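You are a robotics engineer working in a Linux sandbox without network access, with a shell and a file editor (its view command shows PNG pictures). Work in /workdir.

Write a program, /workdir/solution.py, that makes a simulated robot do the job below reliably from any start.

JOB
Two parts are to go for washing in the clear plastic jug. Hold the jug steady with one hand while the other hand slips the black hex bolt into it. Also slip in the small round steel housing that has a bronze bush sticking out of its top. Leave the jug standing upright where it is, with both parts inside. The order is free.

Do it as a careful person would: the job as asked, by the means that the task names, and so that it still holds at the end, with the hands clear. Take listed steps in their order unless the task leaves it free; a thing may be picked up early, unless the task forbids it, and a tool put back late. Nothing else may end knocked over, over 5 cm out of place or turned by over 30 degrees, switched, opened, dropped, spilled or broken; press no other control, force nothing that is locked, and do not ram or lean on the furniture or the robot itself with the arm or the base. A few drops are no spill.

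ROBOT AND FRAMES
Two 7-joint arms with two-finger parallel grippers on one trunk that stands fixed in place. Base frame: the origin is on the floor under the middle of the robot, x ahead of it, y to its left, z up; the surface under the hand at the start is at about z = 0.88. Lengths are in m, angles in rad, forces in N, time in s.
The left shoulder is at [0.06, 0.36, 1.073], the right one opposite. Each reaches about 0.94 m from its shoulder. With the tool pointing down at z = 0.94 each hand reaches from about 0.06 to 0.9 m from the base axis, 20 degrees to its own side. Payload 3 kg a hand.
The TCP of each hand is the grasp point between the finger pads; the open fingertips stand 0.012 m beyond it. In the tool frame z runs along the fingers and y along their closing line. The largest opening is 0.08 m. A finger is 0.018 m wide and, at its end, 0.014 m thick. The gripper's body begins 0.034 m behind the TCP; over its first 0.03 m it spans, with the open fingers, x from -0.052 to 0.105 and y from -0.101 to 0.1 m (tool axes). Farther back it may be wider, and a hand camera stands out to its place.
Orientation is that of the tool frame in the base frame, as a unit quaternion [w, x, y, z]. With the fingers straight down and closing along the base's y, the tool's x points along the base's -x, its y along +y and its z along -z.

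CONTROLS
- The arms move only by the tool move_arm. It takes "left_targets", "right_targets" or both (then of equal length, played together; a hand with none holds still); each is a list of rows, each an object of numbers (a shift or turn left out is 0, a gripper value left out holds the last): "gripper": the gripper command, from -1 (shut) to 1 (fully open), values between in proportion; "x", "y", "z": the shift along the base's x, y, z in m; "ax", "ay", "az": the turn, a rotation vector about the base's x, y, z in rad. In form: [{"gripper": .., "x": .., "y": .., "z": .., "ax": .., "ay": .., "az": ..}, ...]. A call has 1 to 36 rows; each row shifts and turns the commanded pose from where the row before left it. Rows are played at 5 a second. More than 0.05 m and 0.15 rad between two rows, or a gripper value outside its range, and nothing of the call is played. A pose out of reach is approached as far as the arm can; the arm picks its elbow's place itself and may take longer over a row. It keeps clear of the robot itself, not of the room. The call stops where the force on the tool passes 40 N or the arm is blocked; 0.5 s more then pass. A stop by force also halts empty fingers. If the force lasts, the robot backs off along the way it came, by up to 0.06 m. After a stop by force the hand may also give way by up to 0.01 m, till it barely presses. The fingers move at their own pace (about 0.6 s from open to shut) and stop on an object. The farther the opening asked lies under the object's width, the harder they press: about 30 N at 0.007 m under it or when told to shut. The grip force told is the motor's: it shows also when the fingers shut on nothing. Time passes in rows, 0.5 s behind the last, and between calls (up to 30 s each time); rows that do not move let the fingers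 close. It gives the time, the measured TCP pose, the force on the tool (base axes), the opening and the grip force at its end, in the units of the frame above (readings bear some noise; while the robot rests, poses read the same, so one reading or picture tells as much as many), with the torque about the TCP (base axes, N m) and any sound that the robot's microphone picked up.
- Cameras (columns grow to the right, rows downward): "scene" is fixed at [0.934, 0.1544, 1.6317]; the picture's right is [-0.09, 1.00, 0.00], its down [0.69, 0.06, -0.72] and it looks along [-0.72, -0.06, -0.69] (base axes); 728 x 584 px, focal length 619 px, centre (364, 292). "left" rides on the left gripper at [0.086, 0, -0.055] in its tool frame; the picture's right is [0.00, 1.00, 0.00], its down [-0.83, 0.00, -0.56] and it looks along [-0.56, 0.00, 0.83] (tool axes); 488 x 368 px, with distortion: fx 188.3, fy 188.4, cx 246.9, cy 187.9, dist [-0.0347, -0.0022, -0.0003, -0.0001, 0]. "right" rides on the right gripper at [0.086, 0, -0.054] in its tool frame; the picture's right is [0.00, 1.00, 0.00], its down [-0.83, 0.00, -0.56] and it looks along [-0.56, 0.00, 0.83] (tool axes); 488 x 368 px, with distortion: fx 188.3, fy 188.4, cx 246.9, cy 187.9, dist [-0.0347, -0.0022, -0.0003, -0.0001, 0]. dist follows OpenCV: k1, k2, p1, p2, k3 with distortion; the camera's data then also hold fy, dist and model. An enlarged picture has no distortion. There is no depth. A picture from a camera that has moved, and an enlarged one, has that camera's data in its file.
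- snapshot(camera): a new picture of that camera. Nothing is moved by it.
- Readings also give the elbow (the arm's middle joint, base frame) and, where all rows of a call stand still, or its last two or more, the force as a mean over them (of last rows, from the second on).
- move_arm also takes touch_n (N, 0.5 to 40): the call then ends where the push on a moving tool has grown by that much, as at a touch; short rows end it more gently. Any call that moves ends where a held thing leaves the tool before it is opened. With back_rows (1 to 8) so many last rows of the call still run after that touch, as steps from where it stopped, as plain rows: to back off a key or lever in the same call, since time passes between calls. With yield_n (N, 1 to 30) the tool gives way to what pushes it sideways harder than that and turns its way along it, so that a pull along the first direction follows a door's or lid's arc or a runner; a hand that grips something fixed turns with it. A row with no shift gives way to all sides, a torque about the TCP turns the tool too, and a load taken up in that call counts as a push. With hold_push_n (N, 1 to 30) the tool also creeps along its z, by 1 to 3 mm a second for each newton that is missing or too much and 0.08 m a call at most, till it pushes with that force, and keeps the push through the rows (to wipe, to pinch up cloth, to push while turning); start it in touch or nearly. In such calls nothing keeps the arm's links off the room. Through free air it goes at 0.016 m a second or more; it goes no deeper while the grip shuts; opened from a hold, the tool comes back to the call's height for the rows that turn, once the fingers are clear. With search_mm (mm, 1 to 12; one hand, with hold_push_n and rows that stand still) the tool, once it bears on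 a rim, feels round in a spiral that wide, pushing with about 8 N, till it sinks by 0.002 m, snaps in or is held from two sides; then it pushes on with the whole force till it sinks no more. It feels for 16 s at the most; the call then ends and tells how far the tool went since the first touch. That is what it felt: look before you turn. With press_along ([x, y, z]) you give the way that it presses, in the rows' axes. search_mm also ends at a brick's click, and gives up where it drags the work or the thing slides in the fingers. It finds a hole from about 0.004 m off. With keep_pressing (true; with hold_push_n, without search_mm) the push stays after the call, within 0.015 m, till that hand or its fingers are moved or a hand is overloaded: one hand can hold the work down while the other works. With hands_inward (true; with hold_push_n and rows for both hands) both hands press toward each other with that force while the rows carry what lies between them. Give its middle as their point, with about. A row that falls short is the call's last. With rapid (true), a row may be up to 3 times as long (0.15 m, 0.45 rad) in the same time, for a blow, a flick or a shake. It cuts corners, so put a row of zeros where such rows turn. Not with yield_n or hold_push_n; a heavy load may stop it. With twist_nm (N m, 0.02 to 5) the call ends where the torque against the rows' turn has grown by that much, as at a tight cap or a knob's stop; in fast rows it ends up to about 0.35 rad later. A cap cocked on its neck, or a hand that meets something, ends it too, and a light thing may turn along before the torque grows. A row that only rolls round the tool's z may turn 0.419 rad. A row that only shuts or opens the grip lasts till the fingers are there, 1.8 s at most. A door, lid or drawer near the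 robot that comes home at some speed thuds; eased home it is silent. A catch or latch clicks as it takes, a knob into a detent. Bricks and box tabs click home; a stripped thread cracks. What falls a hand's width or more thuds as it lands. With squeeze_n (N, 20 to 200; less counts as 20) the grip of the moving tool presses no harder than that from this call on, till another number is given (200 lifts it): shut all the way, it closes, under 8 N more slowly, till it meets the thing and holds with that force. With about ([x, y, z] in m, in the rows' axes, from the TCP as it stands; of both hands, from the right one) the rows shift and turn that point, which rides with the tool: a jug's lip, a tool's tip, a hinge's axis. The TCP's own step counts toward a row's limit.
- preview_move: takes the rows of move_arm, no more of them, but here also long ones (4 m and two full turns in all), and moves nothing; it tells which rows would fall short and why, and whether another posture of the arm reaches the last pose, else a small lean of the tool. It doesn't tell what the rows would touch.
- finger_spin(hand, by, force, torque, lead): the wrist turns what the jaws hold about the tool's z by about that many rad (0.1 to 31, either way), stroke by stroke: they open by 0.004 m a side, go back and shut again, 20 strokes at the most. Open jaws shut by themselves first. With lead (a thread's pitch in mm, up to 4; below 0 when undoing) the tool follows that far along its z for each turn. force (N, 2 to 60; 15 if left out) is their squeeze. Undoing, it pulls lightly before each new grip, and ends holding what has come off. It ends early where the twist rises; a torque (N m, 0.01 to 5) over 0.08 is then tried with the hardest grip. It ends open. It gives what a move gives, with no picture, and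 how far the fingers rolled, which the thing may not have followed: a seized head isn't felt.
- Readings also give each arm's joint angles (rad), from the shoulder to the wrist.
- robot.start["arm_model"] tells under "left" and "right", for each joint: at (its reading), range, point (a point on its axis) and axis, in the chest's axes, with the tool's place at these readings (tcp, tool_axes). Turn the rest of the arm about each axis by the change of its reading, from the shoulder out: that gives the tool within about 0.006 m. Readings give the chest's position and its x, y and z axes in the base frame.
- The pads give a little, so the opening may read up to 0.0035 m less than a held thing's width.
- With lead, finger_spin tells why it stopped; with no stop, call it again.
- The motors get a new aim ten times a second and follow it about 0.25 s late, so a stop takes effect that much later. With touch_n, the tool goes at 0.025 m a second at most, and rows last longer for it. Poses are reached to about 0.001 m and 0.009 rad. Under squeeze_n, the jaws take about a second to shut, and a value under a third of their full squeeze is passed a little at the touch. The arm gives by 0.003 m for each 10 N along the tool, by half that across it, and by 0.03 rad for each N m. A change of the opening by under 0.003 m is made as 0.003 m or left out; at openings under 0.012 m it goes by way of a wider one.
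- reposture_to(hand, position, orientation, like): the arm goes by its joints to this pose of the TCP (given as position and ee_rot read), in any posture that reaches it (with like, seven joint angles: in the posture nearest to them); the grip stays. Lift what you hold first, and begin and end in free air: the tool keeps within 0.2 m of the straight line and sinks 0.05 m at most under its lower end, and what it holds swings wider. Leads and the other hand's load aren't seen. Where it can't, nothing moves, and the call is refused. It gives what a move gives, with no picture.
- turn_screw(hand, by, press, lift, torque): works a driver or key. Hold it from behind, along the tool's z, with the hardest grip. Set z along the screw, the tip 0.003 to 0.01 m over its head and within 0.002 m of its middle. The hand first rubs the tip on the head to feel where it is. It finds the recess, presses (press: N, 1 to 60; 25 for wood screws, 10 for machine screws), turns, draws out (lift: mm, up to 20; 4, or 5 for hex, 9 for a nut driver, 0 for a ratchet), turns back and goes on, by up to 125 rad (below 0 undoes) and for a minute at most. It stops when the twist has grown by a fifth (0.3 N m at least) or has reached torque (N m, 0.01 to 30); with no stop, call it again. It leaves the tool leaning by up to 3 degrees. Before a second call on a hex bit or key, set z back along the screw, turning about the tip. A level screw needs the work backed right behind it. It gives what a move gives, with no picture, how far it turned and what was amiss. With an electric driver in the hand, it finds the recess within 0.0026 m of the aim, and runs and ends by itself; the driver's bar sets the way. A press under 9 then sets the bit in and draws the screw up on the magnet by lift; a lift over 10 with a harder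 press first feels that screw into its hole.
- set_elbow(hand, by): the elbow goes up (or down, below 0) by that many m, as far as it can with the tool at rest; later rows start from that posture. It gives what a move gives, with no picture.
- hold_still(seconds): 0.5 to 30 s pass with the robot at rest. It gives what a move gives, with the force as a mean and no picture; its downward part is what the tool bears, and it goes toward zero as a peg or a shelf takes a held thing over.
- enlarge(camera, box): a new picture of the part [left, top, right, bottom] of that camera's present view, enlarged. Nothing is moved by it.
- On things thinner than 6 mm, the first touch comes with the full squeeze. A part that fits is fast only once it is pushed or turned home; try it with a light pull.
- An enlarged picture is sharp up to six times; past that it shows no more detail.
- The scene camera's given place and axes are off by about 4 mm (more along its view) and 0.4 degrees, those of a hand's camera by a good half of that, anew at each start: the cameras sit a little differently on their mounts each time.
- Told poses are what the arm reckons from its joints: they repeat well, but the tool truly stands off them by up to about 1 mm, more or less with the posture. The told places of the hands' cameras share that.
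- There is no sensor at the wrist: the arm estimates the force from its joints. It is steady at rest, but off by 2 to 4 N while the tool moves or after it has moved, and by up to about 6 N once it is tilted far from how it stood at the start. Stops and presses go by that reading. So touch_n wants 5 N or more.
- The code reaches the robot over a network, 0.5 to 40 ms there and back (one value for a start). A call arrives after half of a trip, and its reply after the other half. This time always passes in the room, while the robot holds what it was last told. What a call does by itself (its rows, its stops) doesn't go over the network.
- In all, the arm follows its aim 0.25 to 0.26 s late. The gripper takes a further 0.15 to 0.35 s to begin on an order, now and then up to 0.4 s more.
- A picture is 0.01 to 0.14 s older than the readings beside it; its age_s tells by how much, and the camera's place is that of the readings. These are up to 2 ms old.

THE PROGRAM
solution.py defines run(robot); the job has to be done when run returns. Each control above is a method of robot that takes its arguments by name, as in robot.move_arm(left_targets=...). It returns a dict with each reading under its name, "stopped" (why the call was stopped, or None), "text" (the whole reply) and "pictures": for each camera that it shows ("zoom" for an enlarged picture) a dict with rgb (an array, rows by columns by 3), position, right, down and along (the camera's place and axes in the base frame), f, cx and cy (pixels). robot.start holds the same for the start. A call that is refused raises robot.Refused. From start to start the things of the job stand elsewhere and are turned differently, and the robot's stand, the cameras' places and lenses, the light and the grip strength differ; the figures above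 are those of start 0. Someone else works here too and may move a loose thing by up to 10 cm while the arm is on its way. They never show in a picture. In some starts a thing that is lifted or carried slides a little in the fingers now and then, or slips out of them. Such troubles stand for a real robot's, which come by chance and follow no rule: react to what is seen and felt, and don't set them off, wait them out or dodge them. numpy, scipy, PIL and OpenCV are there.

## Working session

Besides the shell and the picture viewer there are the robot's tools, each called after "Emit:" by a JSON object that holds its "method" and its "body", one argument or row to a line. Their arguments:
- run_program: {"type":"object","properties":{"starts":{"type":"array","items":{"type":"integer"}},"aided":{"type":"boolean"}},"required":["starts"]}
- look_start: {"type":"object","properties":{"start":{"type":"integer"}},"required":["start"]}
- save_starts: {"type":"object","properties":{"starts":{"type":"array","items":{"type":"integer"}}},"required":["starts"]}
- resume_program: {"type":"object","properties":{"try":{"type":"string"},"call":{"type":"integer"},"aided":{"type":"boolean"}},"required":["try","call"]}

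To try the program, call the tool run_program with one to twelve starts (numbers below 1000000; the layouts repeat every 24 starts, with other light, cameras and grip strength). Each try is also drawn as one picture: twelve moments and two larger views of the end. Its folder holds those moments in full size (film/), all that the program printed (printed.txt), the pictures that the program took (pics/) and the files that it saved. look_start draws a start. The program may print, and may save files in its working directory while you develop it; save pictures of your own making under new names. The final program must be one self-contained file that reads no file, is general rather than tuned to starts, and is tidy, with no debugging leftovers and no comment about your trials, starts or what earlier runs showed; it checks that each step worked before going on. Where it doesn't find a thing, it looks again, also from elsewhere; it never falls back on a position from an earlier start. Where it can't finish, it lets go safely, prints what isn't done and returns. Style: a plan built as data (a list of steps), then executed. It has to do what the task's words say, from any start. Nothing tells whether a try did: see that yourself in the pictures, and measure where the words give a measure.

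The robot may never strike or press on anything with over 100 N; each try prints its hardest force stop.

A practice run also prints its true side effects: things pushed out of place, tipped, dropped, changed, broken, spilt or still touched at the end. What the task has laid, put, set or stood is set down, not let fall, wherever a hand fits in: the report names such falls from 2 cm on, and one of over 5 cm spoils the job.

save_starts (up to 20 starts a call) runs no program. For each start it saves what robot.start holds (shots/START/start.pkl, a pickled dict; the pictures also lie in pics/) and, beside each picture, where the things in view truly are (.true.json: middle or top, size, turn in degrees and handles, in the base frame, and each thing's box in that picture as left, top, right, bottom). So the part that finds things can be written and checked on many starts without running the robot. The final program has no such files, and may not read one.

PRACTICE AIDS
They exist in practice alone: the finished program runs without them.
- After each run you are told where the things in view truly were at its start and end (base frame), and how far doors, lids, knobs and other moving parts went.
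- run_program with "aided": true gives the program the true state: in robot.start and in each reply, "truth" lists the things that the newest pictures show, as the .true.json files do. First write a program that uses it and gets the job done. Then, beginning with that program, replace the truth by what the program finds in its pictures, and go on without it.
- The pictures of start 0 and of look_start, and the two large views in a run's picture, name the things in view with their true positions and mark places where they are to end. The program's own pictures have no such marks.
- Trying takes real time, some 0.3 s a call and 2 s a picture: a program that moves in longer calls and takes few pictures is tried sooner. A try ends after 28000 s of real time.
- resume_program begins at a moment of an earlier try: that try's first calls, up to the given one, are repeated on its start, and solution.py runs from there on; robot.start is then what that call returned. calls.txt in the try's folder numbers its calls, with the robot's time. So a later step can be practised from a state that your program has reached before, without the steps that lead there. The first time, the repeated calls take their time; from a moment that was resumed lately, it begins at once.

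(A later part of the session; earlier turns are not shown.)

```bash
cd /workdir; cat src/see.py
```

```text
# ---------------------------------------------------------------- seeing

EDGE, DARK, AROUND, BRONZE, BORE = range(5)
SLANTS = 12


def project(camera, points):
    """Pixels (..., 2) and depths of points of the base frame."""
    local = (points - camera["position"]) @ np.column_stack([camera["right"], camera["down"], camera["along"]])
    depth = local[..., 2]
    flat = local[..., :2] / np.maximum(depth, 0.01)[..., None]
    if camera.get("dist") is not None:
        square = np.minimum((flat * flat).sum(-1, keepdims=True), 4)
        flat = flat * (1 + camera["dist"][0] * square + camera["dist"][1] * square ** 2)
    return flat * (camera["f"], camera.get("fy", camera["f"])) + (camera["cx"], camera["cy"]), depth


def marks(centre, along, cue=EDGE, weight=1.0, radius=0.0, side=1.0, slope=0.0, spread=np.zeros(3)):
    """Places on a model that show a cue. With a radius they lie on one side of a tube's silhouette, as seen by the camera."""
    count = len(centre)
    vectors = dict(centre=centre, along=unit(along), spread=spread)
    numbers = dict(weight=weight, radius=radius, side=side, slope=slope)
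    return Table(cue=np.full(count, cue), **{name: np.broadcast_to(v, (count, 3)) for name, v in vectors.items()},
                 **{name: np.broadcast_to(v, count)[:, None] for name, v in numbers.items()})


def circle_marks(radius, z, count, cue=EDGE, weight=1.0):
    points = ring(radius, z, count)
    return marks(points, np.roll(points, -1, 0) - np.roll(points, 1, 0), cue, weight)


def tube_marks(centre, along, radius, **options):
    return Table.joined([marks(centre, along, radius=radius, side=side, **options) for side in (1, -1)])


def wall_marks(radius, low, high, count, slope=0.0, **options):
    z = low + (np.arange(count) + 0.5) * (high - low) / count
    return tube_marks(np.outer(z, UP), UP, radius + slope * z, slope=slope, **options)


def jug_marks():
    handle = np.insert(polyline(HANDLE_LINE, 22), 1, 0, axis=1)
    return Table.joined([
        circle_marks(rim_radius(np.linspace(0, 2 * np.pi, 64, endpoint=False)), JUG_HEIGHT, 64),
        circle_marks(FOOT_RADIUS - 0.0025, JUG_FLOOR, 32, weight=0.8),
        wall_marks(FOOT_RADIUS, 0, JUG_HEIGHT, 16, slope=(RIM_RADIUS - FOOT_RADIUS) / JUG_HEIGHT),
        tube_marks(handle, np.gradient(handle, axis=0), 0.0045, spread=np.array([0, HANDLE_WIDTH / 2 - 0.0045, 0]))])


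def housing_marks():
    (flange, _, step), (boss, _, shoulder), (bush, _, top) = HOUSING_STACK
    return Table.joined([
        circle_marks(flange, 0, 28), circle_marks(flange, step, 28), circle_marks(boss, shoulder, 24),
        circle_marks(bush, top, 14), circle_marks(bush, 0, 14, weight=0.5),
        wall_marks(flange, 0, step, 1), wall_marks(boss, step, shoulder, 3), wall_marks(bush, shoulder, top, 3),
        circle_marks(0.0295, step, 12, DARK), circle_marks(0.023, 0, 12, DARK), circle_marks(flange, step / 2, 12, DARK),
        circle_marks(flange + 0.007, step / 2, 14, AROUND),
        circle_marks(bush, (shoulder + top) / 2, 10, BRONZE), circle_marks(bush - 0.001, top, 8, BRONZE),
        circle_marks(0.003, top, 4, BORE), circle_marks(0.003, 0, 4, BORE)])


def bolt_marks():
    (shank, tip, neck), (head, _, end) = BOLT_STACK
    return Table.joined([
        wall_marks(shank, tip, neck, 12), wall_marks(head, neck, end, 2),
        circle_marks(shank, tip, 10, weight=0.8), circle_marks(head, neck, 12, weight=0.5), circle_marks(head, end, 12),
        *[circle_marks(shank, z, 5, DARK) for z in np.linspace(tip + 0.003, neck - 0.003, 8)],
        circle_marks(head, (neck + end) / 2, 8, DARK), circle_marks(shank, end, 4, DARK),
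        wall_marks(shank + 0.004, tip, neck - 0.004, 5, cue=AROUND), wall_marks(head + 0.004, neck, end, 1, cue=AROUND),
        circle_marks(shank, tip - 0.005, 6, AROUND, 1.5), circle_marks(head, end + 0.006, 6, AROUND, 1.5)])


MARKS = {"jug": jug_marks(), "housing": housing_marks(), "bolt": bolt_marks()}
STACKS = {"jug": (), "housing": HOUSING_STACK, "bolt": BOLT_STACK}


def trace(table, stack, eye):
    """Where the marks lie in the model's frame for each place (n, 3) of the eye, and how much each counts from there."""
    sight = eye[:, None] - table.centre
    height = (sight * table.along).sum(-1, keepdims=True)
    toward = sight - height * table.along
    distance = np.linalg.norm(toward, axis=-1, keepdims=True) + 1e-9
    across = np.cross(table.along, toward) * table.side / distance
    lean = np.minimum((table.radius + table.slope * height) / distance, 1)
    points = table.centre + table.radius * (across * np.sqrt(np.maximum(1 - lean ** 2, 0)) + toward * lean / distance)
    points += table.spread * np.sign((across * table.spread).sum(-1, keepdims=True))
    weight = (table.weight * (lean < 1) * distance / np.hypot(distance, height))[..., 0]
    (x, y, z), (dx, dy, dz) = np.moveaxis(points, -1, 0), np.moveaxis(sight + 1e-9, -1, 0)
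    nearest = -(x * dx + y * dy) / (dx * dx + dy * dy)
    for radius, low, high in stack:
        a, b = (low + 0.0003 - z) / dz, (high - 0.0003 - z) / dz
        first, last = np.maximum(np.minimum(a, b), 0), np.maximum(a, b)
        t = np.clip(nearest, first, last)
        weight *= (last <= 0) | (np.hypot(x + t * dx, y + t * dy) > radius - 0.0005)
    return points, weight


def edge_filters(angle):
    """Kernels that answer to a step and to a thin line whose normal lies at this angle."""
    y, x = np.mgrid[-12:13, -12:13]
    across, along = x * np.cos(angle) + y * np.sin(angle), (y * np.cos(angle) - x * np.sin(angle)) / 4
    bell = np.exp(-(across ** 2 + along ** 2) / 2)
    kernels = [bell * (shape - (bell * shape).sum() / bell.sum()) for shape in (across, across ** 2)]
    return [(kernel / np.linalg.norm(kernel)).astype(np.float32) for kernel in kernels]


EDGE_FILTERS = [edge_filters(angle) for angle in np.arange(SLANTS) * np.pi / SLANTS]


def unhidden(picture, clouds):
    """A mask of the picture without its border and without the hulls of these clouds of points."""
    mask = np.pad(np.ones(np.subtract(picture["rgb"].shape[:2], 2), np.uint8), 1)
    for points in clouds:
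        pixels, depth = project(picture, points)
        if np.mean(depth > 0.015) > 0.9:
            cv2.fillConvexPoly(mask, cv2.convexHull(np.clip(pixels[depth > 0.015], -9999, 9999).astype(np.int32)), 0)
    return mask


class View:
    """A picture prepared for matching: brightness, edges by their slant, bronze colour, and where the robot hides it."""

    def __init__(self, picture, hidden=()):
        self.camera = picture
        colour = np.log(cv2.GaussianBlur(picture["rgb"].astype(np.float32), (0, 0), 0.7) + 10)
        self.bright = colour.mean(-1)
        self.dim = cv2.morphologyEx(self.bright, cv2.MORPH_OPEN, np.ones((3, 3), np.uint8))
        self.tint = colour - self.bright[..., None]
        self.tint -= np.median(self.tint, (0, 1))
        red, green, blue = np.moveaxis(self.tint, -1, 0)
        self.bronze = np.clip(np.minimum((red - blue - 0.25) / 0.3, (green - blue) / 0.1), 0, 1) * (red - green > 0.1)
        energy = np.array([sum(cv2.filter2D(self.bright, -1, kernel) ** 2 for kernel in pair) for pair in EDGE_FILTERS])
        level = energy.mean(0)
        self.edges = np.maximum(energy - level, 0) / (energy + 1.5 * np.median(level))
        self.clear = unhidden(picture, hidden)
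        self.spread_edges = {}

    def cells(self, points):
        """Rows and columns of points; those outside the picture come to lie on its border, which is never clear."""
        pixels, depth = project(self.camera, points)
        pixels = np.clip(pixels * (depth > 0.02)[..., None], 0, np.array(self.clear.shape[::-1]) - 1).astype(np.intp)
        return pixels[..., 1], pixels[..., 0]

    def pixels_per_metre(self, points):
        return self.camera["f"] / max(np.median(project(self.camera, points)[1]), 0.1)

    def edges_within(self, reach):
        """For each slant, how well the best edge within that many pixels fits it, less what fits the opposite slant."""
        if reach not in self.spread_edges:
            disc = cv2.getStructuringElement(cv2.MORPH_ELLIPSE, (2 * reach + 1,) * 2)
            best = np.array([cv2.dilate(edge, disc) for edge in self.edges])
            self.spread_edges[reach] = best - 0.5 * np.roll(best, SLANTS // 2, 0)
        return self.spread_edges[reach]

    def score(self, kind, pos, rot, slack, table=None):
        """How well the picture bears out each pose (pos: n x 3, rot: n x 3 x 3), to within slack."""
        table = table or MARKS[kind]
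        points, weight = trace(table, STACKS[kind], apply(inverse(rot), self.camera["position"] - pos))
        points = points @ inverse(rot) + pos[:, None]
        rows, columns = self.cells(points)
        seen = weight * self.clear[rows, columns]

        def mean(cue, values, doubt=0.0):
            share = seen * (table.cue == cue)
            return (share * values).sum(1) / (share.sum(1) + doubt + 1e-6)

        step = project(self.camera, points + 0.002 * table.along @ inverse(rot))[0] - project(self.camera, points)[0]
        slant = np.rint((np.arctan2(step[..., 1], step[..., 0]) / np.pi + 0.5) * SLANTS).astype(int) % SLANTS
        edges = self.edges_within(int(slack * self.pixels_per_metre(pos) + 0.4))[slant, rows, columns]
        score = mean(EDGE, edges, 0.3 * ((weight - seen) * (table.cue == EDGE)).sum(1))
        if kind == "jug":
            return score
        bright, dim = self.bright[rows, columns], self.dim[rows, columns]
        darker = mean(DARK, np.clip((mean(AROUND, bright)[:, None] - dim - 0.15) / 0.45, 0, 1), 0.5)
        lighter = mean(AROUND, np.clip((bright - mean(DARK, dim)[:, None] - 0.15) / 0.45, 0, 1), 0.5)
        bronze = mean(BRONZE, self.bronze[rows, columns], 3.0)
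        bore = mean(BORE, np.clip((mean(AROUND, bright)[:, None] - dim - 0.15) / 0.45, 0, 1), 0.5)
        if kind == "bolt":
            return 0.6 * score + 0.4 * darker * lighter
        return 0.75 * score + 0.15 * darker * lighter + 0.25 * bronze + 0.05 * bore


def resting(kind, slope):
    """Height of a part's origin and its orientation as it rests on the bench with its axis at this slope, pointing along x."""
    rot = turn(np.eye(3)[1], np.pi / 2 - slope)
    return -min(z * np.sin(slope) - r * np.cos(slope) for r, *ends in STACKS[kind] for z in ends), rot


def attitudes(kind):
    """The ways a thing can rest: offset of its origin from the bench point under its middle, orientation, and whether its turn shows."""
    if kind == "jug":
        return Table.of([dict(offset=np.zeros(3), rot=turn(UP, yaw), turns=True) for yaw in np.radians(np.arange(0, 360, 7.5))])
    ways = [(0.07, yaw) for yaw in YAWS] if kind == "bolt" else [(-0.408, yaw) for yaw in YAWS] + [(np.pi / 2, 0), (-np.pi / 2, 0)]
    rows = []
    for slope, yaw in ways:
        height, rot = resting(kind, slope)
        rot = turn(UP, yaw) @ rot
        rows.append(dict(offset=UP * height - MIDDLES[kind] * rot[:, 2] * (1 - UP), rot=rot, turns=abs(slope) < 1))
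    return Table.of(rows)


CENTRES = {"jug": 0.08, "housing": 0.018, "bolt": 0.008}
ATTITUDES = {kind: attitudes(kind) for kind in MARKS}
GRID = {"jug": 0.006, "housing": 0.005, "bolt": 0.004}
JUG_BODY = Table.joined([circle_marks(RIM_RADIUS, JUG_HEIGHT, 28), circle_marks(FOOT_RADIUS, JUG_FLOOR, 12),
                         wall_marks(FOOT_RADIUS, 0, JUG_HEIGHT, 5, slope=(RIM_RADIUS - FOOT_RADIUS) / JUG_HEIGHT)])


def in_batches(function, *columns):
    return np.concatenate([function(*(c[i:i + 1500] for c in columns)) for i in range(0, len(columns[0]), 1500)])


def promising(view, kind, grid):
    """The points of a bench grid that are worth trying: under a round outline for the jug, at a patch that stands out for a part."""
    places, cells = grid.reshape(-1, 3), view.cells(grid + UP * CENTRES[kind])
    clear = view.clear[cells].ravel() > 0
    if kind == "jug" and clear.any():
        places = places[clear]
        merit = in_batches(lambda p: view.score(kind, p, np.tile(np.eye(3), (len(p), 1, 1)), 0.7 * GRID[kind], JUG_BODY), places)
        return places[np.argsort(-merit)[:max(len(places) // 150, 30)]]
    if clear.sum() < 400:
        return places[clear]
    size = int((0.12 if kind == "housing" else 0.04) * view.pixels_per_metre(places[clear])) | 1
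    dent = cv2.medianBlur((40 * view.bright).astype(np.uint8), size) / 40 - view.dim
    odd = np.minimum(np.abs(dent), 0.6) + 3 * view.bronze * (cv2.dilate(dent, np.ones((5, 5))) > 0.3) if kind == "housing" else np.clip(dent - 0.15, 0, 0.7)
    odd = cv2.blur(odd * view.clear, (3, 3))[cells]
    spread = 4 if kind == "housing" else 1.5
    merit = np.where(clear, (cv2.GaussianBlur(odd, (0, 0), spread) - cv2.GaussianBlur(odd, (0, 0), 2.5 * spread)).ravel(), -np.inf)
    peaks = places[leaders(places, merit, 0.035, 6 + clear.sum() // 1500)]
    places = places[merit > 0]
    return places[np.linalg.norm(places[:, None] - peaks, axis=-1).min(1) < 0.024]


def polish(view, kind, pos, rot, turns):
    """The best pose near a rough one, with its score. It may slide a little along the line of sight, as the camera's place is not exact."""
    level, sight = pos[2], unit(pos - view.camera["position"])
    for step in GRID[kind] * np.array([0.5, 0.5, 0.25, 0.25, 0.1]):
        spin = turn(UP, np.array([0, -1, 1, -2, 2]) * step / {"jug": 0.07, "housing": 0.025, "bolt": 0.02}[kind] if turns else np.zeros(1))
        shifts = step * np.array(list(product((0, -1, 1), repeat=3))) @ np.array([(1, 0, 0), (0, 1, 0), 2 * sight])
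        poses, rots = np.repeat(pos + shifts, len(spin), 0), np.tile(spin @ rot, (len(shifts), 1, 1))
        scores = view.score(kind, poses, rots, 0.6 * step) - 500 * (poses[:, 2] - level) ** 2
        pos, rot = poses[scores.argmax()], rots[scores.argmax()]
    return scores.max(), Thing(kind, pos, rot)


def matches(view, kind, low, high):
    """The best poses of a thing that rests between two corners (x, y) of the bench, as (score, thing), best first."""
    axes = [np.arange(a, b, GRID[kind]) for a, b in zip(low, high)]
    places = promising(view, kind, np.stack(np.meshgrid(*axes, BENCH), -1)[:, :, 0])
    if not len(places):
        return []
    ways = ATTITUDES[kind]
    ways, places = ways[np.tile(np.arange(len(ways.rot)), len(places))], np.repeat(places, len(ways.rot), 0)
    pos = places + ways.offset
    scores = in_batches(lambda p, r: view.score(kind, p, r, 0.7 * GRID[kind]), pos, ways.rot)
    pointing = ways.rot[:, :, 0 if kind == "jug" else 2]
    chosen = leaders(np.column_stack([places, 0.025 * pointing]), scores, 0.02, 8)
    return sorted((polish(view, kind, pos[i], ways.rot[i], ways.turns[i]) for i in chosen), key=lambda match: -match[0])


def best_match(view, kind, pos, reach):
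    """The best match near a place as (score, thing), with the thing set on the bench; (0, None) if there is none."""
    found = matches(view, kind, pos[:2] - reach, pos[:2] + reach) if view else []
    if not found:
        return 0, None
    score, thing = found[0]
    thing.pos[2] = BENCH + (resting(kind, np.arcsin(np.clip(thing.rot[2, 2], -1, 1)))[0] if STACKS[kind] else 0)
    return score, thing


def alike(a, b, tolerance):
    """Whether two poses of a thing are much the same; the bolt's ends may be mistaken for each other."""
    cosine = a.rot[:, 0] @ b.rot[:, 0] if a.kind == "jug" else a.rot[:, 2] @ b.rot[:, 2]
    return np.linalg.norm(a.pos - b.pos) < tolerance and (abs(cosine) if a.kind == "bolt" else cosine) > 0.98


def filled(before, after, jug):
    """Whether something has come into the lower part of the jug between two views from one place."""
    if not (before and after):
        return False
    points = jug.place(np.vstack([ring(r, z, int(4 + 2000 * r)) for r in np.arange(0.002, 0.046, 0.003) for z in (0.01, 0.025, 0.04)]))
    a, b = before.cells(points), after.cells(points)
    change = (after.bright[b] - before.bright[a])[before.clear[a] * after.clear[b] > 0]
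    return len(change) > 200 and np.mean(np.abs(change - np.median(change)) > 0.3) > 0.01


class Bench:
    """A map of the bench top: how far each place is from the things that lie on it, and from its near edge."""

    CELL = 0.005

    def __init__(self, views, things):
        xs, ys = (np.arange(a, b, self.CELL) for a, b in zip(NEAR_CORNER, FAR_CORNER))
        grid = np.stack(np.meshgrid(xs, ys, BENCH, indexing="ij"), -1)[:, :, 0]
        known = [thing for thing in things if thing.kind != "bolt"]
        uneven = np.fmax.reduce([self.unevenness(view, grid, known) for view in views])
        unseen, uneven = np.isnan(uneven), np.nan_to_num(uneven, nan=2.0)
        share = np.clip((cv2.dilate(uneven, np.ones((3, 1))) - 0.5) / 0.4, 0, 1)[:, np.abs(ys) < 0.35].mean(1)
        line = share - np.maximum(np.roll(share, -5), np.roll(share, -9))
        self.edge = xs[(line > 0.4) & (xs < min(thing.pos[0] for thing in things) - 0.015)].max(initial=xs[0])
        apart = np.min([np.linalg.norm((grid - thing.pos)[..., :2], axis=-1) for thing in known], 0)
        taken = (uneven > 1) & (apart > np.where(unseen, 0.11, 0.05)) & (xs > self.edge + 0.01)[:, None]
        taken = cv2.medianBlur(taken.astype(np.uint8), 3)
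        roomy = cv2.morphologyEx(1 - taken, cv2.MORPH_OPEN, cv2.getStructuringElement(cv2.MORPH_ELLIPSE, (9, 9)))
        patches = cv2.connectedComponents(roomy)[1]
        free = np.isin(patches, patches[apart < 0.02]) & (roomy > 0)
        self.room = self.CELL * cv2.distanceTransform(np.pad(free, 1, constant_values=((1, 0), (0, 0))).astype(np.uint8), cv2.DIST_L2, 5)

    @staticmethod
    def unevenness(view, grid, known):
        """How much each place differs from bare bench by sharp detail or by colour, 1 being the limit; NaN where it is not seen well."""
        sight, cells = grid - view.camera["position"], view.cells(grid)
        distance = np.linalg.norm(sight, axis=-1)
        clear = cv2.erode(view.clear * unhidden(view.camera, [thing.shell() for thing in known]), np.ones((7, 7), np.uint8))
        seen = (clear[cells] > 0) & (distance < 0.0042 * view.camera["f"]) & (-sight[..., 2] > 0.45 * distance)
        if seen.sum() < 500:
            return np.full(seen.shape, np.nan)
        detail = cv2.GaussianBlur(np.abs(view.bright - cv2.GaussianBlur(view.bright, (0, 0), 1.5)), (0, 0), 1.0)[cells]
        tint = cv2.GaussianBlur(view.tint, (0, 0), 1.5)[cells]
        colour = np.linalg.norm(tint - np.median(tint[seen], 0), axis=-1)
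        return np.where(seen, np.maximum(detail / (0.018 + 1.5 * np.median(detail[seen])), colour / 0.2), np.nan)

    def clearance(self, points):
        cells = np.clip(np.rint((points[..., :2] - NEAR_CORNER) / self.CELL) + 1, 0, np.array(self.room.shape) - 1).astype(np.intp)
        return self.room[cells[..., 0], cells[..., 1]]
```

```bash
cd /workdir; cat src/plan.py
```

```text
# ---------------------------------------------------------------- choosing grips

TILTS = np.radians([0, 15, -15, 30, -30, 42, -42, 54, -54])
YAWS = np.radians(np.arange(0, 360, 15))
DOWN = tool_frame(-UP, np.array([0.0, 1.0, 0.0]))
HALF_TURN = np.diag([-1.0, -1.0, 1.0])
LOOSEN = 0.01
LEAN = 0.8
EARLY_COST = {"housing": 4.0, "bolt": 2.0}


class Moves(Table):
    """A table of straight approaches, one to a row.

    pos, rot: the tool's end pose; back: from there to where the approach begins; width: of what is gripped;
    opening: of the fingers around it; load: pose (4 x 4) of the carried part in the tool frame; cost: lower is better.
    """

    def __len__(self):
        return np.size(self.cost)

    def first(self, count):
        return [self[i] for i in range(min(count, len(self)))]

    def costing(self, extra):
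        """The rows that stay usable with this extra cost, cheapest first."""
        cost = self.cost + extra
        order = np.argsort(cost)[:np.isfinite(cost).sum()]
        return Moves(**{**vars(self), "cost": cost})[order]

    def following(self, old, new):
        """The same approaches after their thing has gone from old to new."""
        R = new.rot @ old.rot.T
        return Moves(**{**vars(self), "pos": (self.pos - old.pos) @ R.T + new.pos, "rot": R @ self.rot, "back": self.back @ R.T})

    def track(self, count):
        return self.pos[:, None] + np.linspace(0, 1, count)[:, None] * self.back[:, None]


def tightness(gap, least, ample):
    """Cost of a gap: nothing from ample on, 1 at least, unusable under that."""
    return np.where(gap >= least, (np.maximum(ample - gap, 0) / (ample - least)) ** 2, np.inf)


def tip_drop(rot):
    """How far the fingertips' lowest corner lies under the TCP."""
    return -0.012 * rot[2, 2] + 0.009 * abs(rot[2, 0]) + 0.02 * abs(rot[2, 1])


def headroom(balls, radius, bench=None):
    """Least height of each set of balls over whatever may stand on the bench. Where a map shows bare bench, less will do."""
    height = balls[..., 2] - radius - BENCH
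    room = height - CLUTTER_HEIGHT
    if bench:
        room = np.maximum(room + 0.02, np.minimum(height + 0.018, bench.clearance(balls) - radius + 0.03))
    aside = np.minimum(np.abs(balls[..., 1]) + radius - WORK_HALF_WIDTH, balls[..., 0] + radius - NEAR_CORNER[0])
    return np.minimum(room, np.maximum(height - TALL_HEIGHT, -aside)).min(-1)


def joint_distance(a, b):
    return np.linalg.norm((a - b) * np.array([2, 2, 1.5, 1.5, 1, 1, 0.5]), axis=-1)


def self_gap(arm, balls):
    """Gap between the wrist or hand and the same arm's column and shoulder."""
    near, far = np.flatnonzero(arm.link <= 2)[:-1], arm.link >= 5
    distance = np.linalg.norm(balls[..., near, None, :] - balls[..., None, far, :], axis=-1)
    return (distance - arm.radius[near, None] - arm.radius[far]).min((-1, -2))


def jug_gap(jug, balls, radius):
    """Gap between each set of balls and the jug, which may stand anywhere as long as it has not been found."""
    if jug is None:
        return (balls[..., 2] - radius - BENCH - JUG_HEIGHT).min(-1)
    x, y, z = np.moveaxis((balls - jug.pos) @ jug.rot, -1, 0)
    above = np.maximum(z - JUG_HEIGHT, 0)
    body = np.hypot(x, y) - RIM_RADIUS - 0.002
    slab = np.hypot(np.maximum(np.abs(x - 0.015) - 0.087, 0), np.maximum(np.abs(y) - 0.013, 0))
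    return (np.hypot(np.maximum(np.minimum(body, slab), 0), above) - radius).min(-1)


def fitted(arm, moves, jug):
    """The moves that this arm can make, each with its postures at the end (q) and at the beginning (q_back).

    Moves like those in which the arm has had a mishap cost more.
    """
    if len(moves):
        for pos, rot in arm.mishaps:
            unlike = ((moves.pos - pos) ** 2).sum(1) / 0.025 ** 2 + ((moves.rot - rot) ** 2).sum((1, 2)) / 0.6 ** 2
            moves = moves.costing(2 * np.exp(-unlike))
        q = arm.postures(moves.pos, moves.rot)
        strain = arm.strain(q)
        order = np.argsort(strain, 1)[:, :6]
        q, strain = np.take_along_axis(q, order[:, :, None], 1), np.take_along_axis(strain, order, 1)
        balls = arm.balls(np.nan_to_num(q))
        links, radius = balls[:, :, 5:arm.arm_balls], arm.radius[5:arm.arm_balls]
        strain += tightness(headroom(links, radius), -0.015, 0.02) + tightness(jug_gap(jug, links, radius), 0.005, 0.03)
        strain += tightness(self_gap(arm, balls), 0.01, 0.04)
        moves = Moves(**vars(moves), q=q[np.arange(len(q)), strain.argmin(1)]).costing(strain.min(1))
    if not len(moves):
        return moves
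    moves.q_back, met = arm.follow(moves.pos + moves.back, moves.rot, moves.q, 8)
    moves.balls = arm.balls(np.stack([moves.q, (moves.q + moves.q_back) / 2, moves.q_back], 1))
    swing = np.abs(moves.q_back - moves.q).max(1)
    return moves.costing(np.where(met & (swing < 0.9), 0.3 * arm.strain(moves.q_back) + swing ** 2, np.inf))


def holds(jug):
    """Ways to hold the jug: by the handle's bar, by its top, or by the rim with the hand leaning clear of the mouth."""
    rows = []

    def add(pos, rot, width, cost):
        opening = width + 0.03
        for flip in (np.eye(3), HALF_TURN):
            rows.append(dict(pos=pos, rot=rot @ flip, back=-0.06 * rot[:, 2], width=width, opening=opening, cost=cost))

    x, y = np.eye(3)[:2]
    for pitch, skew in product(np.radians([30, 45, 60, 75]), np.radians([0, 14, -14, 27, -27])):
        add(np.array([0.0955, 0, 0.112]), turn(UP, skew) @ turn(y, pitch) @ DOWN, HANDLE_WIDTH, 1.5 * skew ** 2)
    for pitch, roll in product(np.radians([0, 15, 30]), np.radians([0, 14, -14, 25, -25])):
        add(np.array([0.084, 0, 0.133]), turn(x, roll) @ turn(y, pitch) @ DOWN, HANDLE_WIDTH, 0.3 + 2.5 * roll ** 2)
    for side, lean in product((1, -1), np.radians([48, 58, 66])):
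        rot = turn(y, 0.12) @ turn(x, -side * lean) @ tool_frame(-UP, x)
        pos = np.array([RIM_RADIUS + 0.0008, side * SPOUT_FLANK_OFFSET, JUG_HEIGHT + tip_drop(rot) - 0.0098])
        around = turn(UP, side * (np.pi - SPOUT_FLANK_ANGLE))
        add(around @ pos, around @ rot, WALL_THICKNESS, 2.5)
    moves = Moves.of(rows).following(Thing("jug", np.zeros(3), np.eye(3)), jug)
    body = hand_boxes(0)[BODY]
    return moves.costing(0.3 * tightness(box_gap(moves.pos, moves.rot, body, jug.shell()), 0.002, 0.006)
                         + 0.5 * tightness(lowest(moves.pos, moves.rot, body) - BENCH - CLUTTER_HEIGHT, 0.003, 0.02))


def stands(part):
    """Whether this is the housing on its flange or on its head."""
    return part.kind == "housing" and abs(part.rot[2, 2]) > 0.9


def housing_grips(part):
    """Grips as (place, orientation, width, cost, group): across the boss, across the flange, or from face to face."""
    y, axis = np.eye(3)[1], part.rot[:, 2]
    (flange, _, step), (boss, _, shoulder), _ = HOUSING_STACK
    if stands(part):
        for (group, tilt), yaw in product(enumerate(TILTS), YAWS):
            rot = turn(UP, yaw) @ turn(y, tilt) @ DOWN
            if axis[2] > 0:
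                yield part.pos + UP * (step + 0.003 + tip_drop(rot)), rot, 2 * boss, 0.8 * tilt ** 2, group
            else:
                yield part.place(UP * step / 2) - 0.003 * rot[:, 2], rot, 2 * flange, 0.8 * tilt ** 2, group
        return
    square = turn(UP, np.arctan2(axis[1], axis[0])) @ turn(y, -np.arcsin(axis[2])) @ DOWN
    for flip in (np.eye(3), HALF_TURN):
        for tilt, roll in product((0, 0.15, -0.15), (0, 0.2, -0.2, 0.4, -0.4)):
            rot = turn(axis, roll) @ square @ turn(y, tilt) @ flip
            yield part.place(UP * (0.022 + 0.01 * abs(tilt))) - 0.004 * rot[:, 2], rot, 2 * boss, 20 * tilt ** 2 + 4 * roll ** 2, 0
        for roll in TILTS:
            rot = turn(axis, roll) @ square @ turn(UP, np.pi / 2) @ flip
            yield part.place(UP * shoulder / 2) - 0.0255 * rot[:, 2], rot, shoulder, 1.5 + roll ** 2, 1
        for tilt, roll in product(TILTS, (0, 0.25, -0.25)):
            rot = turn(axis, roll) @ square @ turn(y, tilt) @ flip
            yield part.place(UP * step / 2) - 0.006 * rot[:, 2], rot, 2 * flange, 3 + tilt ** 2 + 8 * roll ** 2, 2


def bolt_grips(part):
    """Grips across the shank, as for the housing; the fingers turn the bolt square to them as they shut."""
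    x, y = np.eye(3)[:2]
    bearing, skews = np.arctan2(part.rot[1, 2], part.rot[0, 2]), (0, 0.25, -0.25, 0.6, -0.6)
    for station, tilt, skew, roll, end in product((0.001, -0.009), TILTS[:5], skews, (0, 0.15, -0.15), (0, np.pi)):
        rot = turn(UP, bearing + end + skew) @ turn(x, roll) @ turn(y, tilt) @ DOWN
        place = part.place(UP * station) * (1 - UP) + UP * (BENCH + 0.0022 + tip_drop(rot))
        yield place, rot, 2 * BOLT_STACK[0][0], 2 * tilt ** 2 + 8 * skew ** 2 + 50 * roll ** 2 + 30 * abs(station), 0


def picks(part, obstacles, bench):
    """Ways to take a part off the bench, with the fingers clear of the obstacles and, if they can be, of other things."""
    rows = []
    for pos, rot, width, cost, group in housing_grips(part) if part.kind == "housing" else bolt_grips(part):
        skew = np.arcsin(np.sign(part.rot[:, 2] @ rot[:, 0]) * unit(rot[:, 1] * (1 - UP)) @ part.rot[:, 2]) if part.kind == "bolt" else 0
        load = np.eye(4)
        load[:3, :3], load[:3, 3] = rot.T @ turn(UP, skew) @ part.rot, rot.T @ (part.pos - pos)
        if rot[2, 2] < -0.5:
            rows.append(dict(pos=pos, rot=rot, back=0.1 * rot[:, 2] / rot[2, 2], width=width,
                             opening=min(width + 0.03, 0.08), cost=cost, group=group, load=load))
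    table, tables = Moves.of(rows), []
    for opening in np.unique(table.opening):
        moves, boxes = table[table.opening == opening], hand_boxes(opening)
        gap = box_gap(moves.track(5), moves.rot[:, None], boxes, obstacles).min(1)
        cost = 2 * tightness(gap, 0.005, 0.02) + tightness(lowest(moves.pos, moves.rot, boxes[BODY]) - BENCH, 0.022, 0.045)
        cost += np.where(lowest(moves.pos, moves.rot, boxes) > BENCH + 0.001, 0, np.inf)
        if part.kind == "housing":
            fingers = boxes[5:].mean(1) @ inverse(moves.rot) + moves.pos[:, None]
            cost += np.clip(1 - bench.clearance(fingers) / 0.018, 0, 1).sum(1)
        tables.append(moves.costing(cost))
    return Moves.joined(tables).costing(0)


def carried(kind, load):
    return SHELLS[kind] @ inverse(load[..., :3, :3]) + load[..., None, :3, 3]


def box_points(boxes, spacing):
    """Points along the edges of boxes."""
    points = []
    for low, high in boxes:
        steps = [np.linspace(a, b, int((b - a) / spacing) + 2) for a, b in zip(low, high)]
        grid = np.stack(np.meshgrid(*steps), -1).reshape(-1, 3)
        points.append(grid[(np.isclose(grid, low) | np.isclose(grid, high)).sum(1) >= 2])
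    return np.vstack(points)


def drops(jug, kind, pick, tilts):
    """Ways to lower the part, gripped as in pick, into the jug's mouth as deep as the gripper's body allows."""
    rows = []
    part = carried(kind, pick.load)
    middle = (part.min(0) + part.max(0)) / 2
    for tilt, yaw, (entry, slant) in product(tilts, YAWS, ((0, 0), (0.012, 0), (0.013, 0.4))):
        rot = turn(UP, yaw) @ turn(np.eye(3)[1], tilt) @ DOWN
        aside = heading(yaw) * (1 if tilt > 0 else -1)
        way = UP + slant * aside
        bottom = (part @ rot[2]).min()
        for height in (-0.028, -0.018, -0.007, 0.002, 0.012, 0.022):
            depth = -(height + bottom)
            if depth > 0.011:
                pos = jug.pos + UP * (JUG_HEIGHT + height) + aside * (entry - slant * depth) - (rot @ middle) * (1 - UP)
                rows.append(dict(pos=pos, rot=rot, back=way * (depth + 0.045), cost=22 * (height + 0.028) + 10 * entry,
                                 group=pick.group, load=pick.load, opening=min(pick.width + LOOSEN, 0.08)))
    moves = Moves.of(rows)
    boxes = hand_boxes(moves.opening[0])
    moves = moves.costing(0.3 * tightness(box_gap(moves.pos, moves.rot, boxes[BODY], jug.shell()[:90]), 0.005, 0.008))
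    inside = np.vstack([part, box_points(boxes[5:], 1)]) @ inverse(moves.rot) + (moves.pos - jug.pos)[:, None]
    sunk = JUG_HEIGHT + 0.002 - inside[..., 2]
    at_rim = inside + sunk[..., None] * (moves.back / moves.back[:, 2:])[:, None]
    wall = np.interp(inside[..., 2], (0, JUG_HEIGHT), (FOOT_RADIUS, RIM_RADIUS)) - 0.002
    gap = np.minimum(wall - np.linalg.norm(inside[..., :2], axis=-1), RIM_RADIUS - 0.002 - np.linalg.norm(at_rim[..., :2], axis=-1))
    return moves.costing(tightness(np.where(sunk > 0, gap, 1).min(1), 0.005, 0.016))


def beside_holder(arm, moves, kind, holder, hold, most=30):
    """The best of these moves that keep clear of the other arm as it holds the jug."""
    if not len(moves):
        return moves
    theirs, n = holder.balls(hold.q), arm.arm_balls
    hands = ball_gap(moves.balls[:, :, n:-2], arm.radius[n:-2], theirs[n:-2], holder.radius[n:-2]).min(1)
    moves = moves.costing(1.5 * tightness(hands, 0.003, 0.035))[:4 * most]
    links = np.minimum(ball_gap(moves.balls[:, :, :n], arm.radius[:n], theirs, holder.radius),
                       ball_gap(moves.balls[:, :, n:], arm.radius[n:], theirs[:n], holder.radius[:n])).min(1)
    moves = moves.costing(1.5 * tightness(links, 0.01, 0.05))[:most]
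    if not len(moves):
        return moves
    own = box_points(hand_boxes(moves.opening[0]), 0.02)
    points = np.concatenate([np.broadcast_to(own, (len(moves), *own.shape)), carried(kind, moves.load)], 1) @ inverse(moves.rot)
    swept = (points[:, None] + moves.track(7)[:, :, None]).reshape(len(moves), -1, 3)
    return moves.costing(1.5 * tightness(box_gap(hold.pos, hold.rot, hand_boxes(hold.width), swept), 0.007, 0.025))


@dataclass
class Errand:
    """How one part gets into the jug; early means that it has to be picked up before the jug is held."""
    kind: str
    pick: Moves
    drop: Moves
    early: bool
    cost: float


def drops_for(arm, jug, part, pick):
    """The drops that this arm can make after these picks; a standing housing is kept nearly upright."""
    if not len(pick):
        return pick
    tilts = {g: TILTS[np.abs(TILTS - TILTS[g]) <= LEAN] if stands(part) else TILTS for g in np.unique(pick.group)}
    moves = Moves.joined([drops(jug, part.kind, pick[pick.group == g][0], tilts[g]) for g in tilts])
    return fitted(arm, moves.costing(stands(part) * 10 * (1 - np.abs((moves.rot @ moves.load[:, :3, :3])[:, 2, 2]))), jug)


def best_errand(arm, kind, pick, drop, holder, hold):
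    drop = beside_holder(arm, drop, kind, holder, hold, 60)
    errands = []
    for group in np.unique(drop.group) if len(drop) else ():
        ways, end = pick[pick.group == group], drop[drop.group == group][0]
        ways = ways.costing(0.15 * np.abs(ways.q - end.q)[:, 4:].sum(1))
        free = beside_holder(arm, ways[:40], kind, holder, hold, 4)
        errands.append(Errand(kind, ways[0], end, True, end.cost + ways.cost[0] + EARLY_COST[kind]))
        if len(free):
            errands.append(Errand(kind, free[0], end, False, end.cost + free.cost[0]))
    return min(errands, key=lambda e: e.cost, default=None)


def choose(arms, jug, parts, bench, held):
    """The holding hand, its hold and the errands (for the first part at least) that cost least, or None.

    held tells what each hand has now. A hold is kept unless another is clearly better; a part in hand stays there.
    """
    best, missed = (np.inf, None), 14.0
    for hand in HANDS:
        holder, arm = arms[hand], arms[OTHER[hand]]
        mine, theirs = held.get(hand), held.get(OTHER[hand])
        if mine and mine.kind != "jug":
            continue
        options = []
        for i, part in enumerate(parts):
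            if theirs and theirs.kind == part.kind:
                pick = Moves.of([vars(theirs.move)])
            else:
                pick = fitted(arm, picks(part, np.vstack([t.shell() for t in [jug] + parts[i + 1:]]), bench), jug)
            options.append((pick, drops_for(arm, jug, part, pick)))
        floor = [pick.cost[0] + drop.cost[0] if len(drop) else missed for pick, drop in options]
        table = fitted(holder, holds(jug), jug)
        candidates = ([(-2.0, mine.move)] if mine else []) + [(hold.cost, hold) for hold in table.first(len(table))]
        for cost, hold in candidates if len(options[0][1]) else ():
            errands = []
            for i, part in enumerate(parts):
                if cost + sum(floor[i:]) >= best[0]:
                    break
                errand = best_errand(arm, part.kind, *options[i], holder, hold)
                cost += errand.cost if errand else missed if errands else np.inf
                errands += [errand] if errand else []
            else:
                best = min(best, (cost, (hand, hold, errands)), key=lambda b: b[0])
    return best[1]


def stations(poses):
    """A table of places for the tool to go to, with no approach."""
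    return Moves.of([dict(pos=pos, rot=rot, back=np.zeros(3), cost=0.0) for pos, rot in poses])


def vantages(target, distance):
    """Tool poses from which the hand's camera looks at the target from that far."""
    rots = [turn(UP, yaw) @ turn(np.eye(3)[1], tilt) @ DOWN for yaw, tilt in product(YAWS, (-0.25, 0, 0.25))]
    return stations((target - rot @ (CAMERA_PLACE + distance * CAMERA_AXIS), rot) for rot in rots)


def waiting_places(side):
    """Tool poses high over a hand's own side of the bench."""
    return stations((np.array([x, side * y, BENCH + 0.36]), turn(UP, yaw) @ DOWN)
                    for x, y, yaw in product((0.48, 0.56, 0.64), (0.05, 0.15, 0.25, 0.35, 0.45), YAWS[::2]))


# ---------------------------------------------------------------- ways through free air

CARRY_HEIGHTS = (0.03, 0.05, CLUTTER_HEIGHT + 0.022)


def underside(pos, rot, load):
    """The point under the middle of a load that is level with its lowest point, for each tool pose."""
    points = load @ inverse(rot) + pos[..., None, :]
    return points.mean(-2) * (1 - UP) + UP * points[..., 2:].min(-2)


class Airspace:
    """Joint paths for one arm that keep clear of the bench, the jug, the other arm and itself.

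    A load is carried low and over bare bench where that can be done, as a fall does least harm there.
    """

    MARGIN = 0.03

    def __init__(self, arm, other, other_q, jug, bench, load=None):
        self.arm, self.jug, self.bench, self.load = arm, jug, bench, load
        self.theirs = other.balls(other_q), other.radius
        self.rng = np.random.default_rng(len(arm.mishaps))

    def gap(self, q):
        balls, radius = self.arm.balls(q), self.arm.radius
        gap = self_gap(self.arm, balls)
        if self.load is not None:
            pos, rot = self.arm.pose(q)
            points = self.load @ inverse(rot) + pos[..., None, :]
            balls, radius = np.concatenate([balls, points], -2), np.r_[radius, np.full(len(self.load), 0.008)]
        balls, radius = balls[..., 5:, :], radius[5:]
        gap = np.minimum(gap, headroom(balls, radius, self.load is not None and self.bench))
        return np.minimum(gap, np.minimum(ball_gap(balls, radius, *self.theirs), jug_gap(self.jug, balls, radius)))

    def harm(self, points):
        """What a fall of the load from these places would cost: more from higher up, near other things and near the edge."""
        height = np.maximum(points[..., 2] - BENCH - 0.02, 0.005)
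        from_jug = np.linalg.norm((points - self.jug.pos)[..., :2], axis=-1) if self.jug else np.inf
        from_edge = points[..., 0] - self.bench.edge
        room = np.minimum(np.minimum(self.bench.clearance(points), from_edge), from_jug - 0.08)
        crowded = np.clip(1 - (room - 0.035) / (0.02 + 0.3 * height), 0, 1)
        return np.where(from_jug < 0.03, 1, 20 * height * (1 + 3 * crowded)) + np.clip(0.025 - from_edge, 0, 0.04) * 1500

    def parking(self, pos, rot):
        """Tool poses, turned about the vertical only, in which the load hangs where a fall would do little harm."""
        xs, ys = np.arange(self.bench.edge + 0.05, 0.8, 0.04), np.arange(-0.48, 0.49, 0.04)
        spots = np.stack(np.meshgrid(xs, ys, BENCH + np.array(CARRY_HEIGHTS)), -1).reshape(-1, 3)
        spots = spots[(self.bench.clearance(spots) > 0.04) | (spots[:, 2] > BENCH + CLUTTER_HEIGHT)]
        costs = 0.5 * self.harm(spots) + 25 * (spots[:, 2] - BENCH) + 1.5 * np.linalg.norm(spots - pos, axis=1)
        chosen, rots = leaders(spots, -costs, 0.075, 70), turn(UP, YAWS[::2]) @ rot
        offsets = underside(np.zeros((len(rots), 3)), rots, self.load)
        places = stations((spots[i] - offset, R) for i in chosen for offset, R in zip(offsets, rots))
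        return places.costing(np.repeat(costs[chosen], len(rots)))

    def carrying_postures(self, ends, count):
        """Postures around the way between the two ends in which the load hangs as it does there, each at several heights."""
        end_pos, end_rot = self.arm.pose(ends)
        first, last = underside(end_pos, end_rot, self.load)
        along = np.clip(self.rng.uniform(-0.1, 1.1, (8 * count, 1)), 0, 1)
        spots = (first + along * (last - first) + self.rng.normal(0, 0.1, (8 * count, 3))) * (1 - UP) + UP * (BENCH + 0.1)
        chosen = leaders(spots, -self.harm(spots) - self.rng.uniform(0, 3, len(spots)), 0.02, count)
        spots, along = np.vstack([spots[chosen], first, last]), np.vstack([along[chosen], 0, 1])
        along[:-2] = np.clip(along[:-2] + self.rng.normal(0, 0.3, (len(chosen), 1)), 0, 1)
        seeds = ends[0] + along * (ends[1] - ends[0])
        rot = self.arm.pose(seeds)[1]
        for _ in range(3):
            upward = apply(rot, unit(end_rot[0, 2] + along * (end_rot[1, 2] - end_rot[0, 2])))
            rot = Rotation.from_rotvec(np.cross(upward, UP)).as_matrix() @ rot
        pos = spots * (1 - UP) - underside(np.zeros_like(spots), rot, self.load)
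        levels = [BENCH + height for height in CARRY_HEIGHTS] + [z for z in (first[2], last[2]) if z > BENCH + JUG_HEIGHT]
        return np.vstack([q[met] for q, met in (self.arm.follow(pos + UP * z, rot, seeds) for z in levels)])

    def scattered_postures(self, ends, count, spread):
        """Postures above the two ends and around the straight way between them."""
        end_pos, end_rot = self.arm.pose(ends)
        q = ends[0] + np.clip(self.rng.uniform(-0.2, 1.2, (count, 1)), 0, 1) * (ends[1] - ends[0])
        q += self.rng.normal(0, spread, (count, 7)) * self.rng.uniform(0.3, 1, (count, 1))
        raised = [self.arm.follow(end_pos + UP * rise, end_rot, ends)[0] for rise in (0.05, 0.1, 0.16)]
        return np.vstack(raised + [np.clip(q, self.arm.low + 0.1, self.arm.high - 0.1)])

    def effort(self, q):
        """The cost of legs, each given by postures (..., n, 7) along it."""
        joint_way = joint_distance(q[..., 0, :], q[..., -1, :])
        if self.load is None:
            return 0.4 + joint_way
        track = underside(*self.arm.pose(q), self.load)
        length = np.linalg.norm(np.diff(track, axis=-2), axis=-1).sum(-1)
        return (0.05 + length + 0.03 * joint_way) * (0.4 + self.harm(track).mean(-1))

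    def free(self, q, ends, end_gaps):
        """Which postures keep the margin, which narrows toward an end that is itself tight. A load stays under the hand and over the bench."""
        (pos, rot), (end_pos, end_rot) = self.arm.pose(q), self.arm.pose(ends)
        away = np.linalg.norm(pos[:, None] - end_pos, axis=-1) + 0.05 * np.linalg.norm(q[:, None] - ends, axis=-1)
        ok = (self.gap(q) >= np.minimum(self.MARGIN, (end_gaps - 0.003 + 0.12 * away).min(1))) & (q[:, 3] > 0.5)
        if self.load is None:
            return ok
        return ok & (rot[:, 2, 2] < end_rot[:, 2, 2].max() + 0.25) & (pos[:, 0] > min(self.bench.edge + 0.015, *end_pos[:, 0] - 0.02))

    def path(self, start, goal):
        """Postures that lead from start to goal, or None."""
        ends, loaded = np.array([start, goal]), self.load is not None
        free = partial(self.free, ends=ends, end_gaps=self.gap(ends))

        def leg_cost(a, b):
            q = np.linspace(a, b, int(np.abs(b - a).max() / 0.04) + 3)
            return self.effort(q) if free(q).all() else np.inf

        if not loaded and np.isfinite(leg_cost(start, goal)):
            return [goal]
        nodes = ends
        for count, spread in ((200, 0.25), (600, 0.6)):
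            more = self.scattered_postures(ends, count, spread)
            more = np.vstack([self.carrying_postures(ends, 80), more]) if loaded else more
            nodes = np.vstack([nodes, more[free(more)][:300]])
            linked = joint_distance(nodes[:, None], nodes).argsort(1).argsort(1) <= 24
            linked[:2] = True
            a, b = np.nonzero(np.triu(linked | linked.T, 1))
            legs, costs = np.linspace(nodes[a], nodes[b], 3, axis=1), np.full(linked.shape, np.inf)
            costs[a, b] = costs[b, a] = np.where(free(legs[:, 1]), self.effort(legs), np.inf)
            route = cheapest_route(costs, lambda i, j: leg_cost(nodes[i], nodes[j]))
            if route:
                return straightened(list(nodes[route]), leg_cost)[1:]
        return None


def cheapest_route(costs, true_cost):
    """The cheapest route from node 0 to node 1, or None. The costs are guesses, replaced as soon as a best route relies on them."""
    known = set()
    for _ in range(300):
        distance, before = dijkstra(costs, indices=0, return_predecessors=True)
        if not np.isfinite(distance[1]):
            break
        route = [1]
        while route[0]:
            route.insert(0, before[route[0]])
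        unknown = [leg for leg in zip(route, route[1:]) if leg not in known]
        if not unknown:
            return route
        for a, b in unknown:
            costs[a, b] = costs[b, a] = true_cost(a, b)
            known |= {(a, b), (b, a)}
    return None


def straightened(route, cost):
    """The route without the stops that are not worth their cost."""
    for i in range(len(route) - 2, 0, -1):
        a, b, c = route[i - 1:i + 2]
        if cost(a, c) < cost(a, b) + cost(b, c):
            del route[i]
    return route
```

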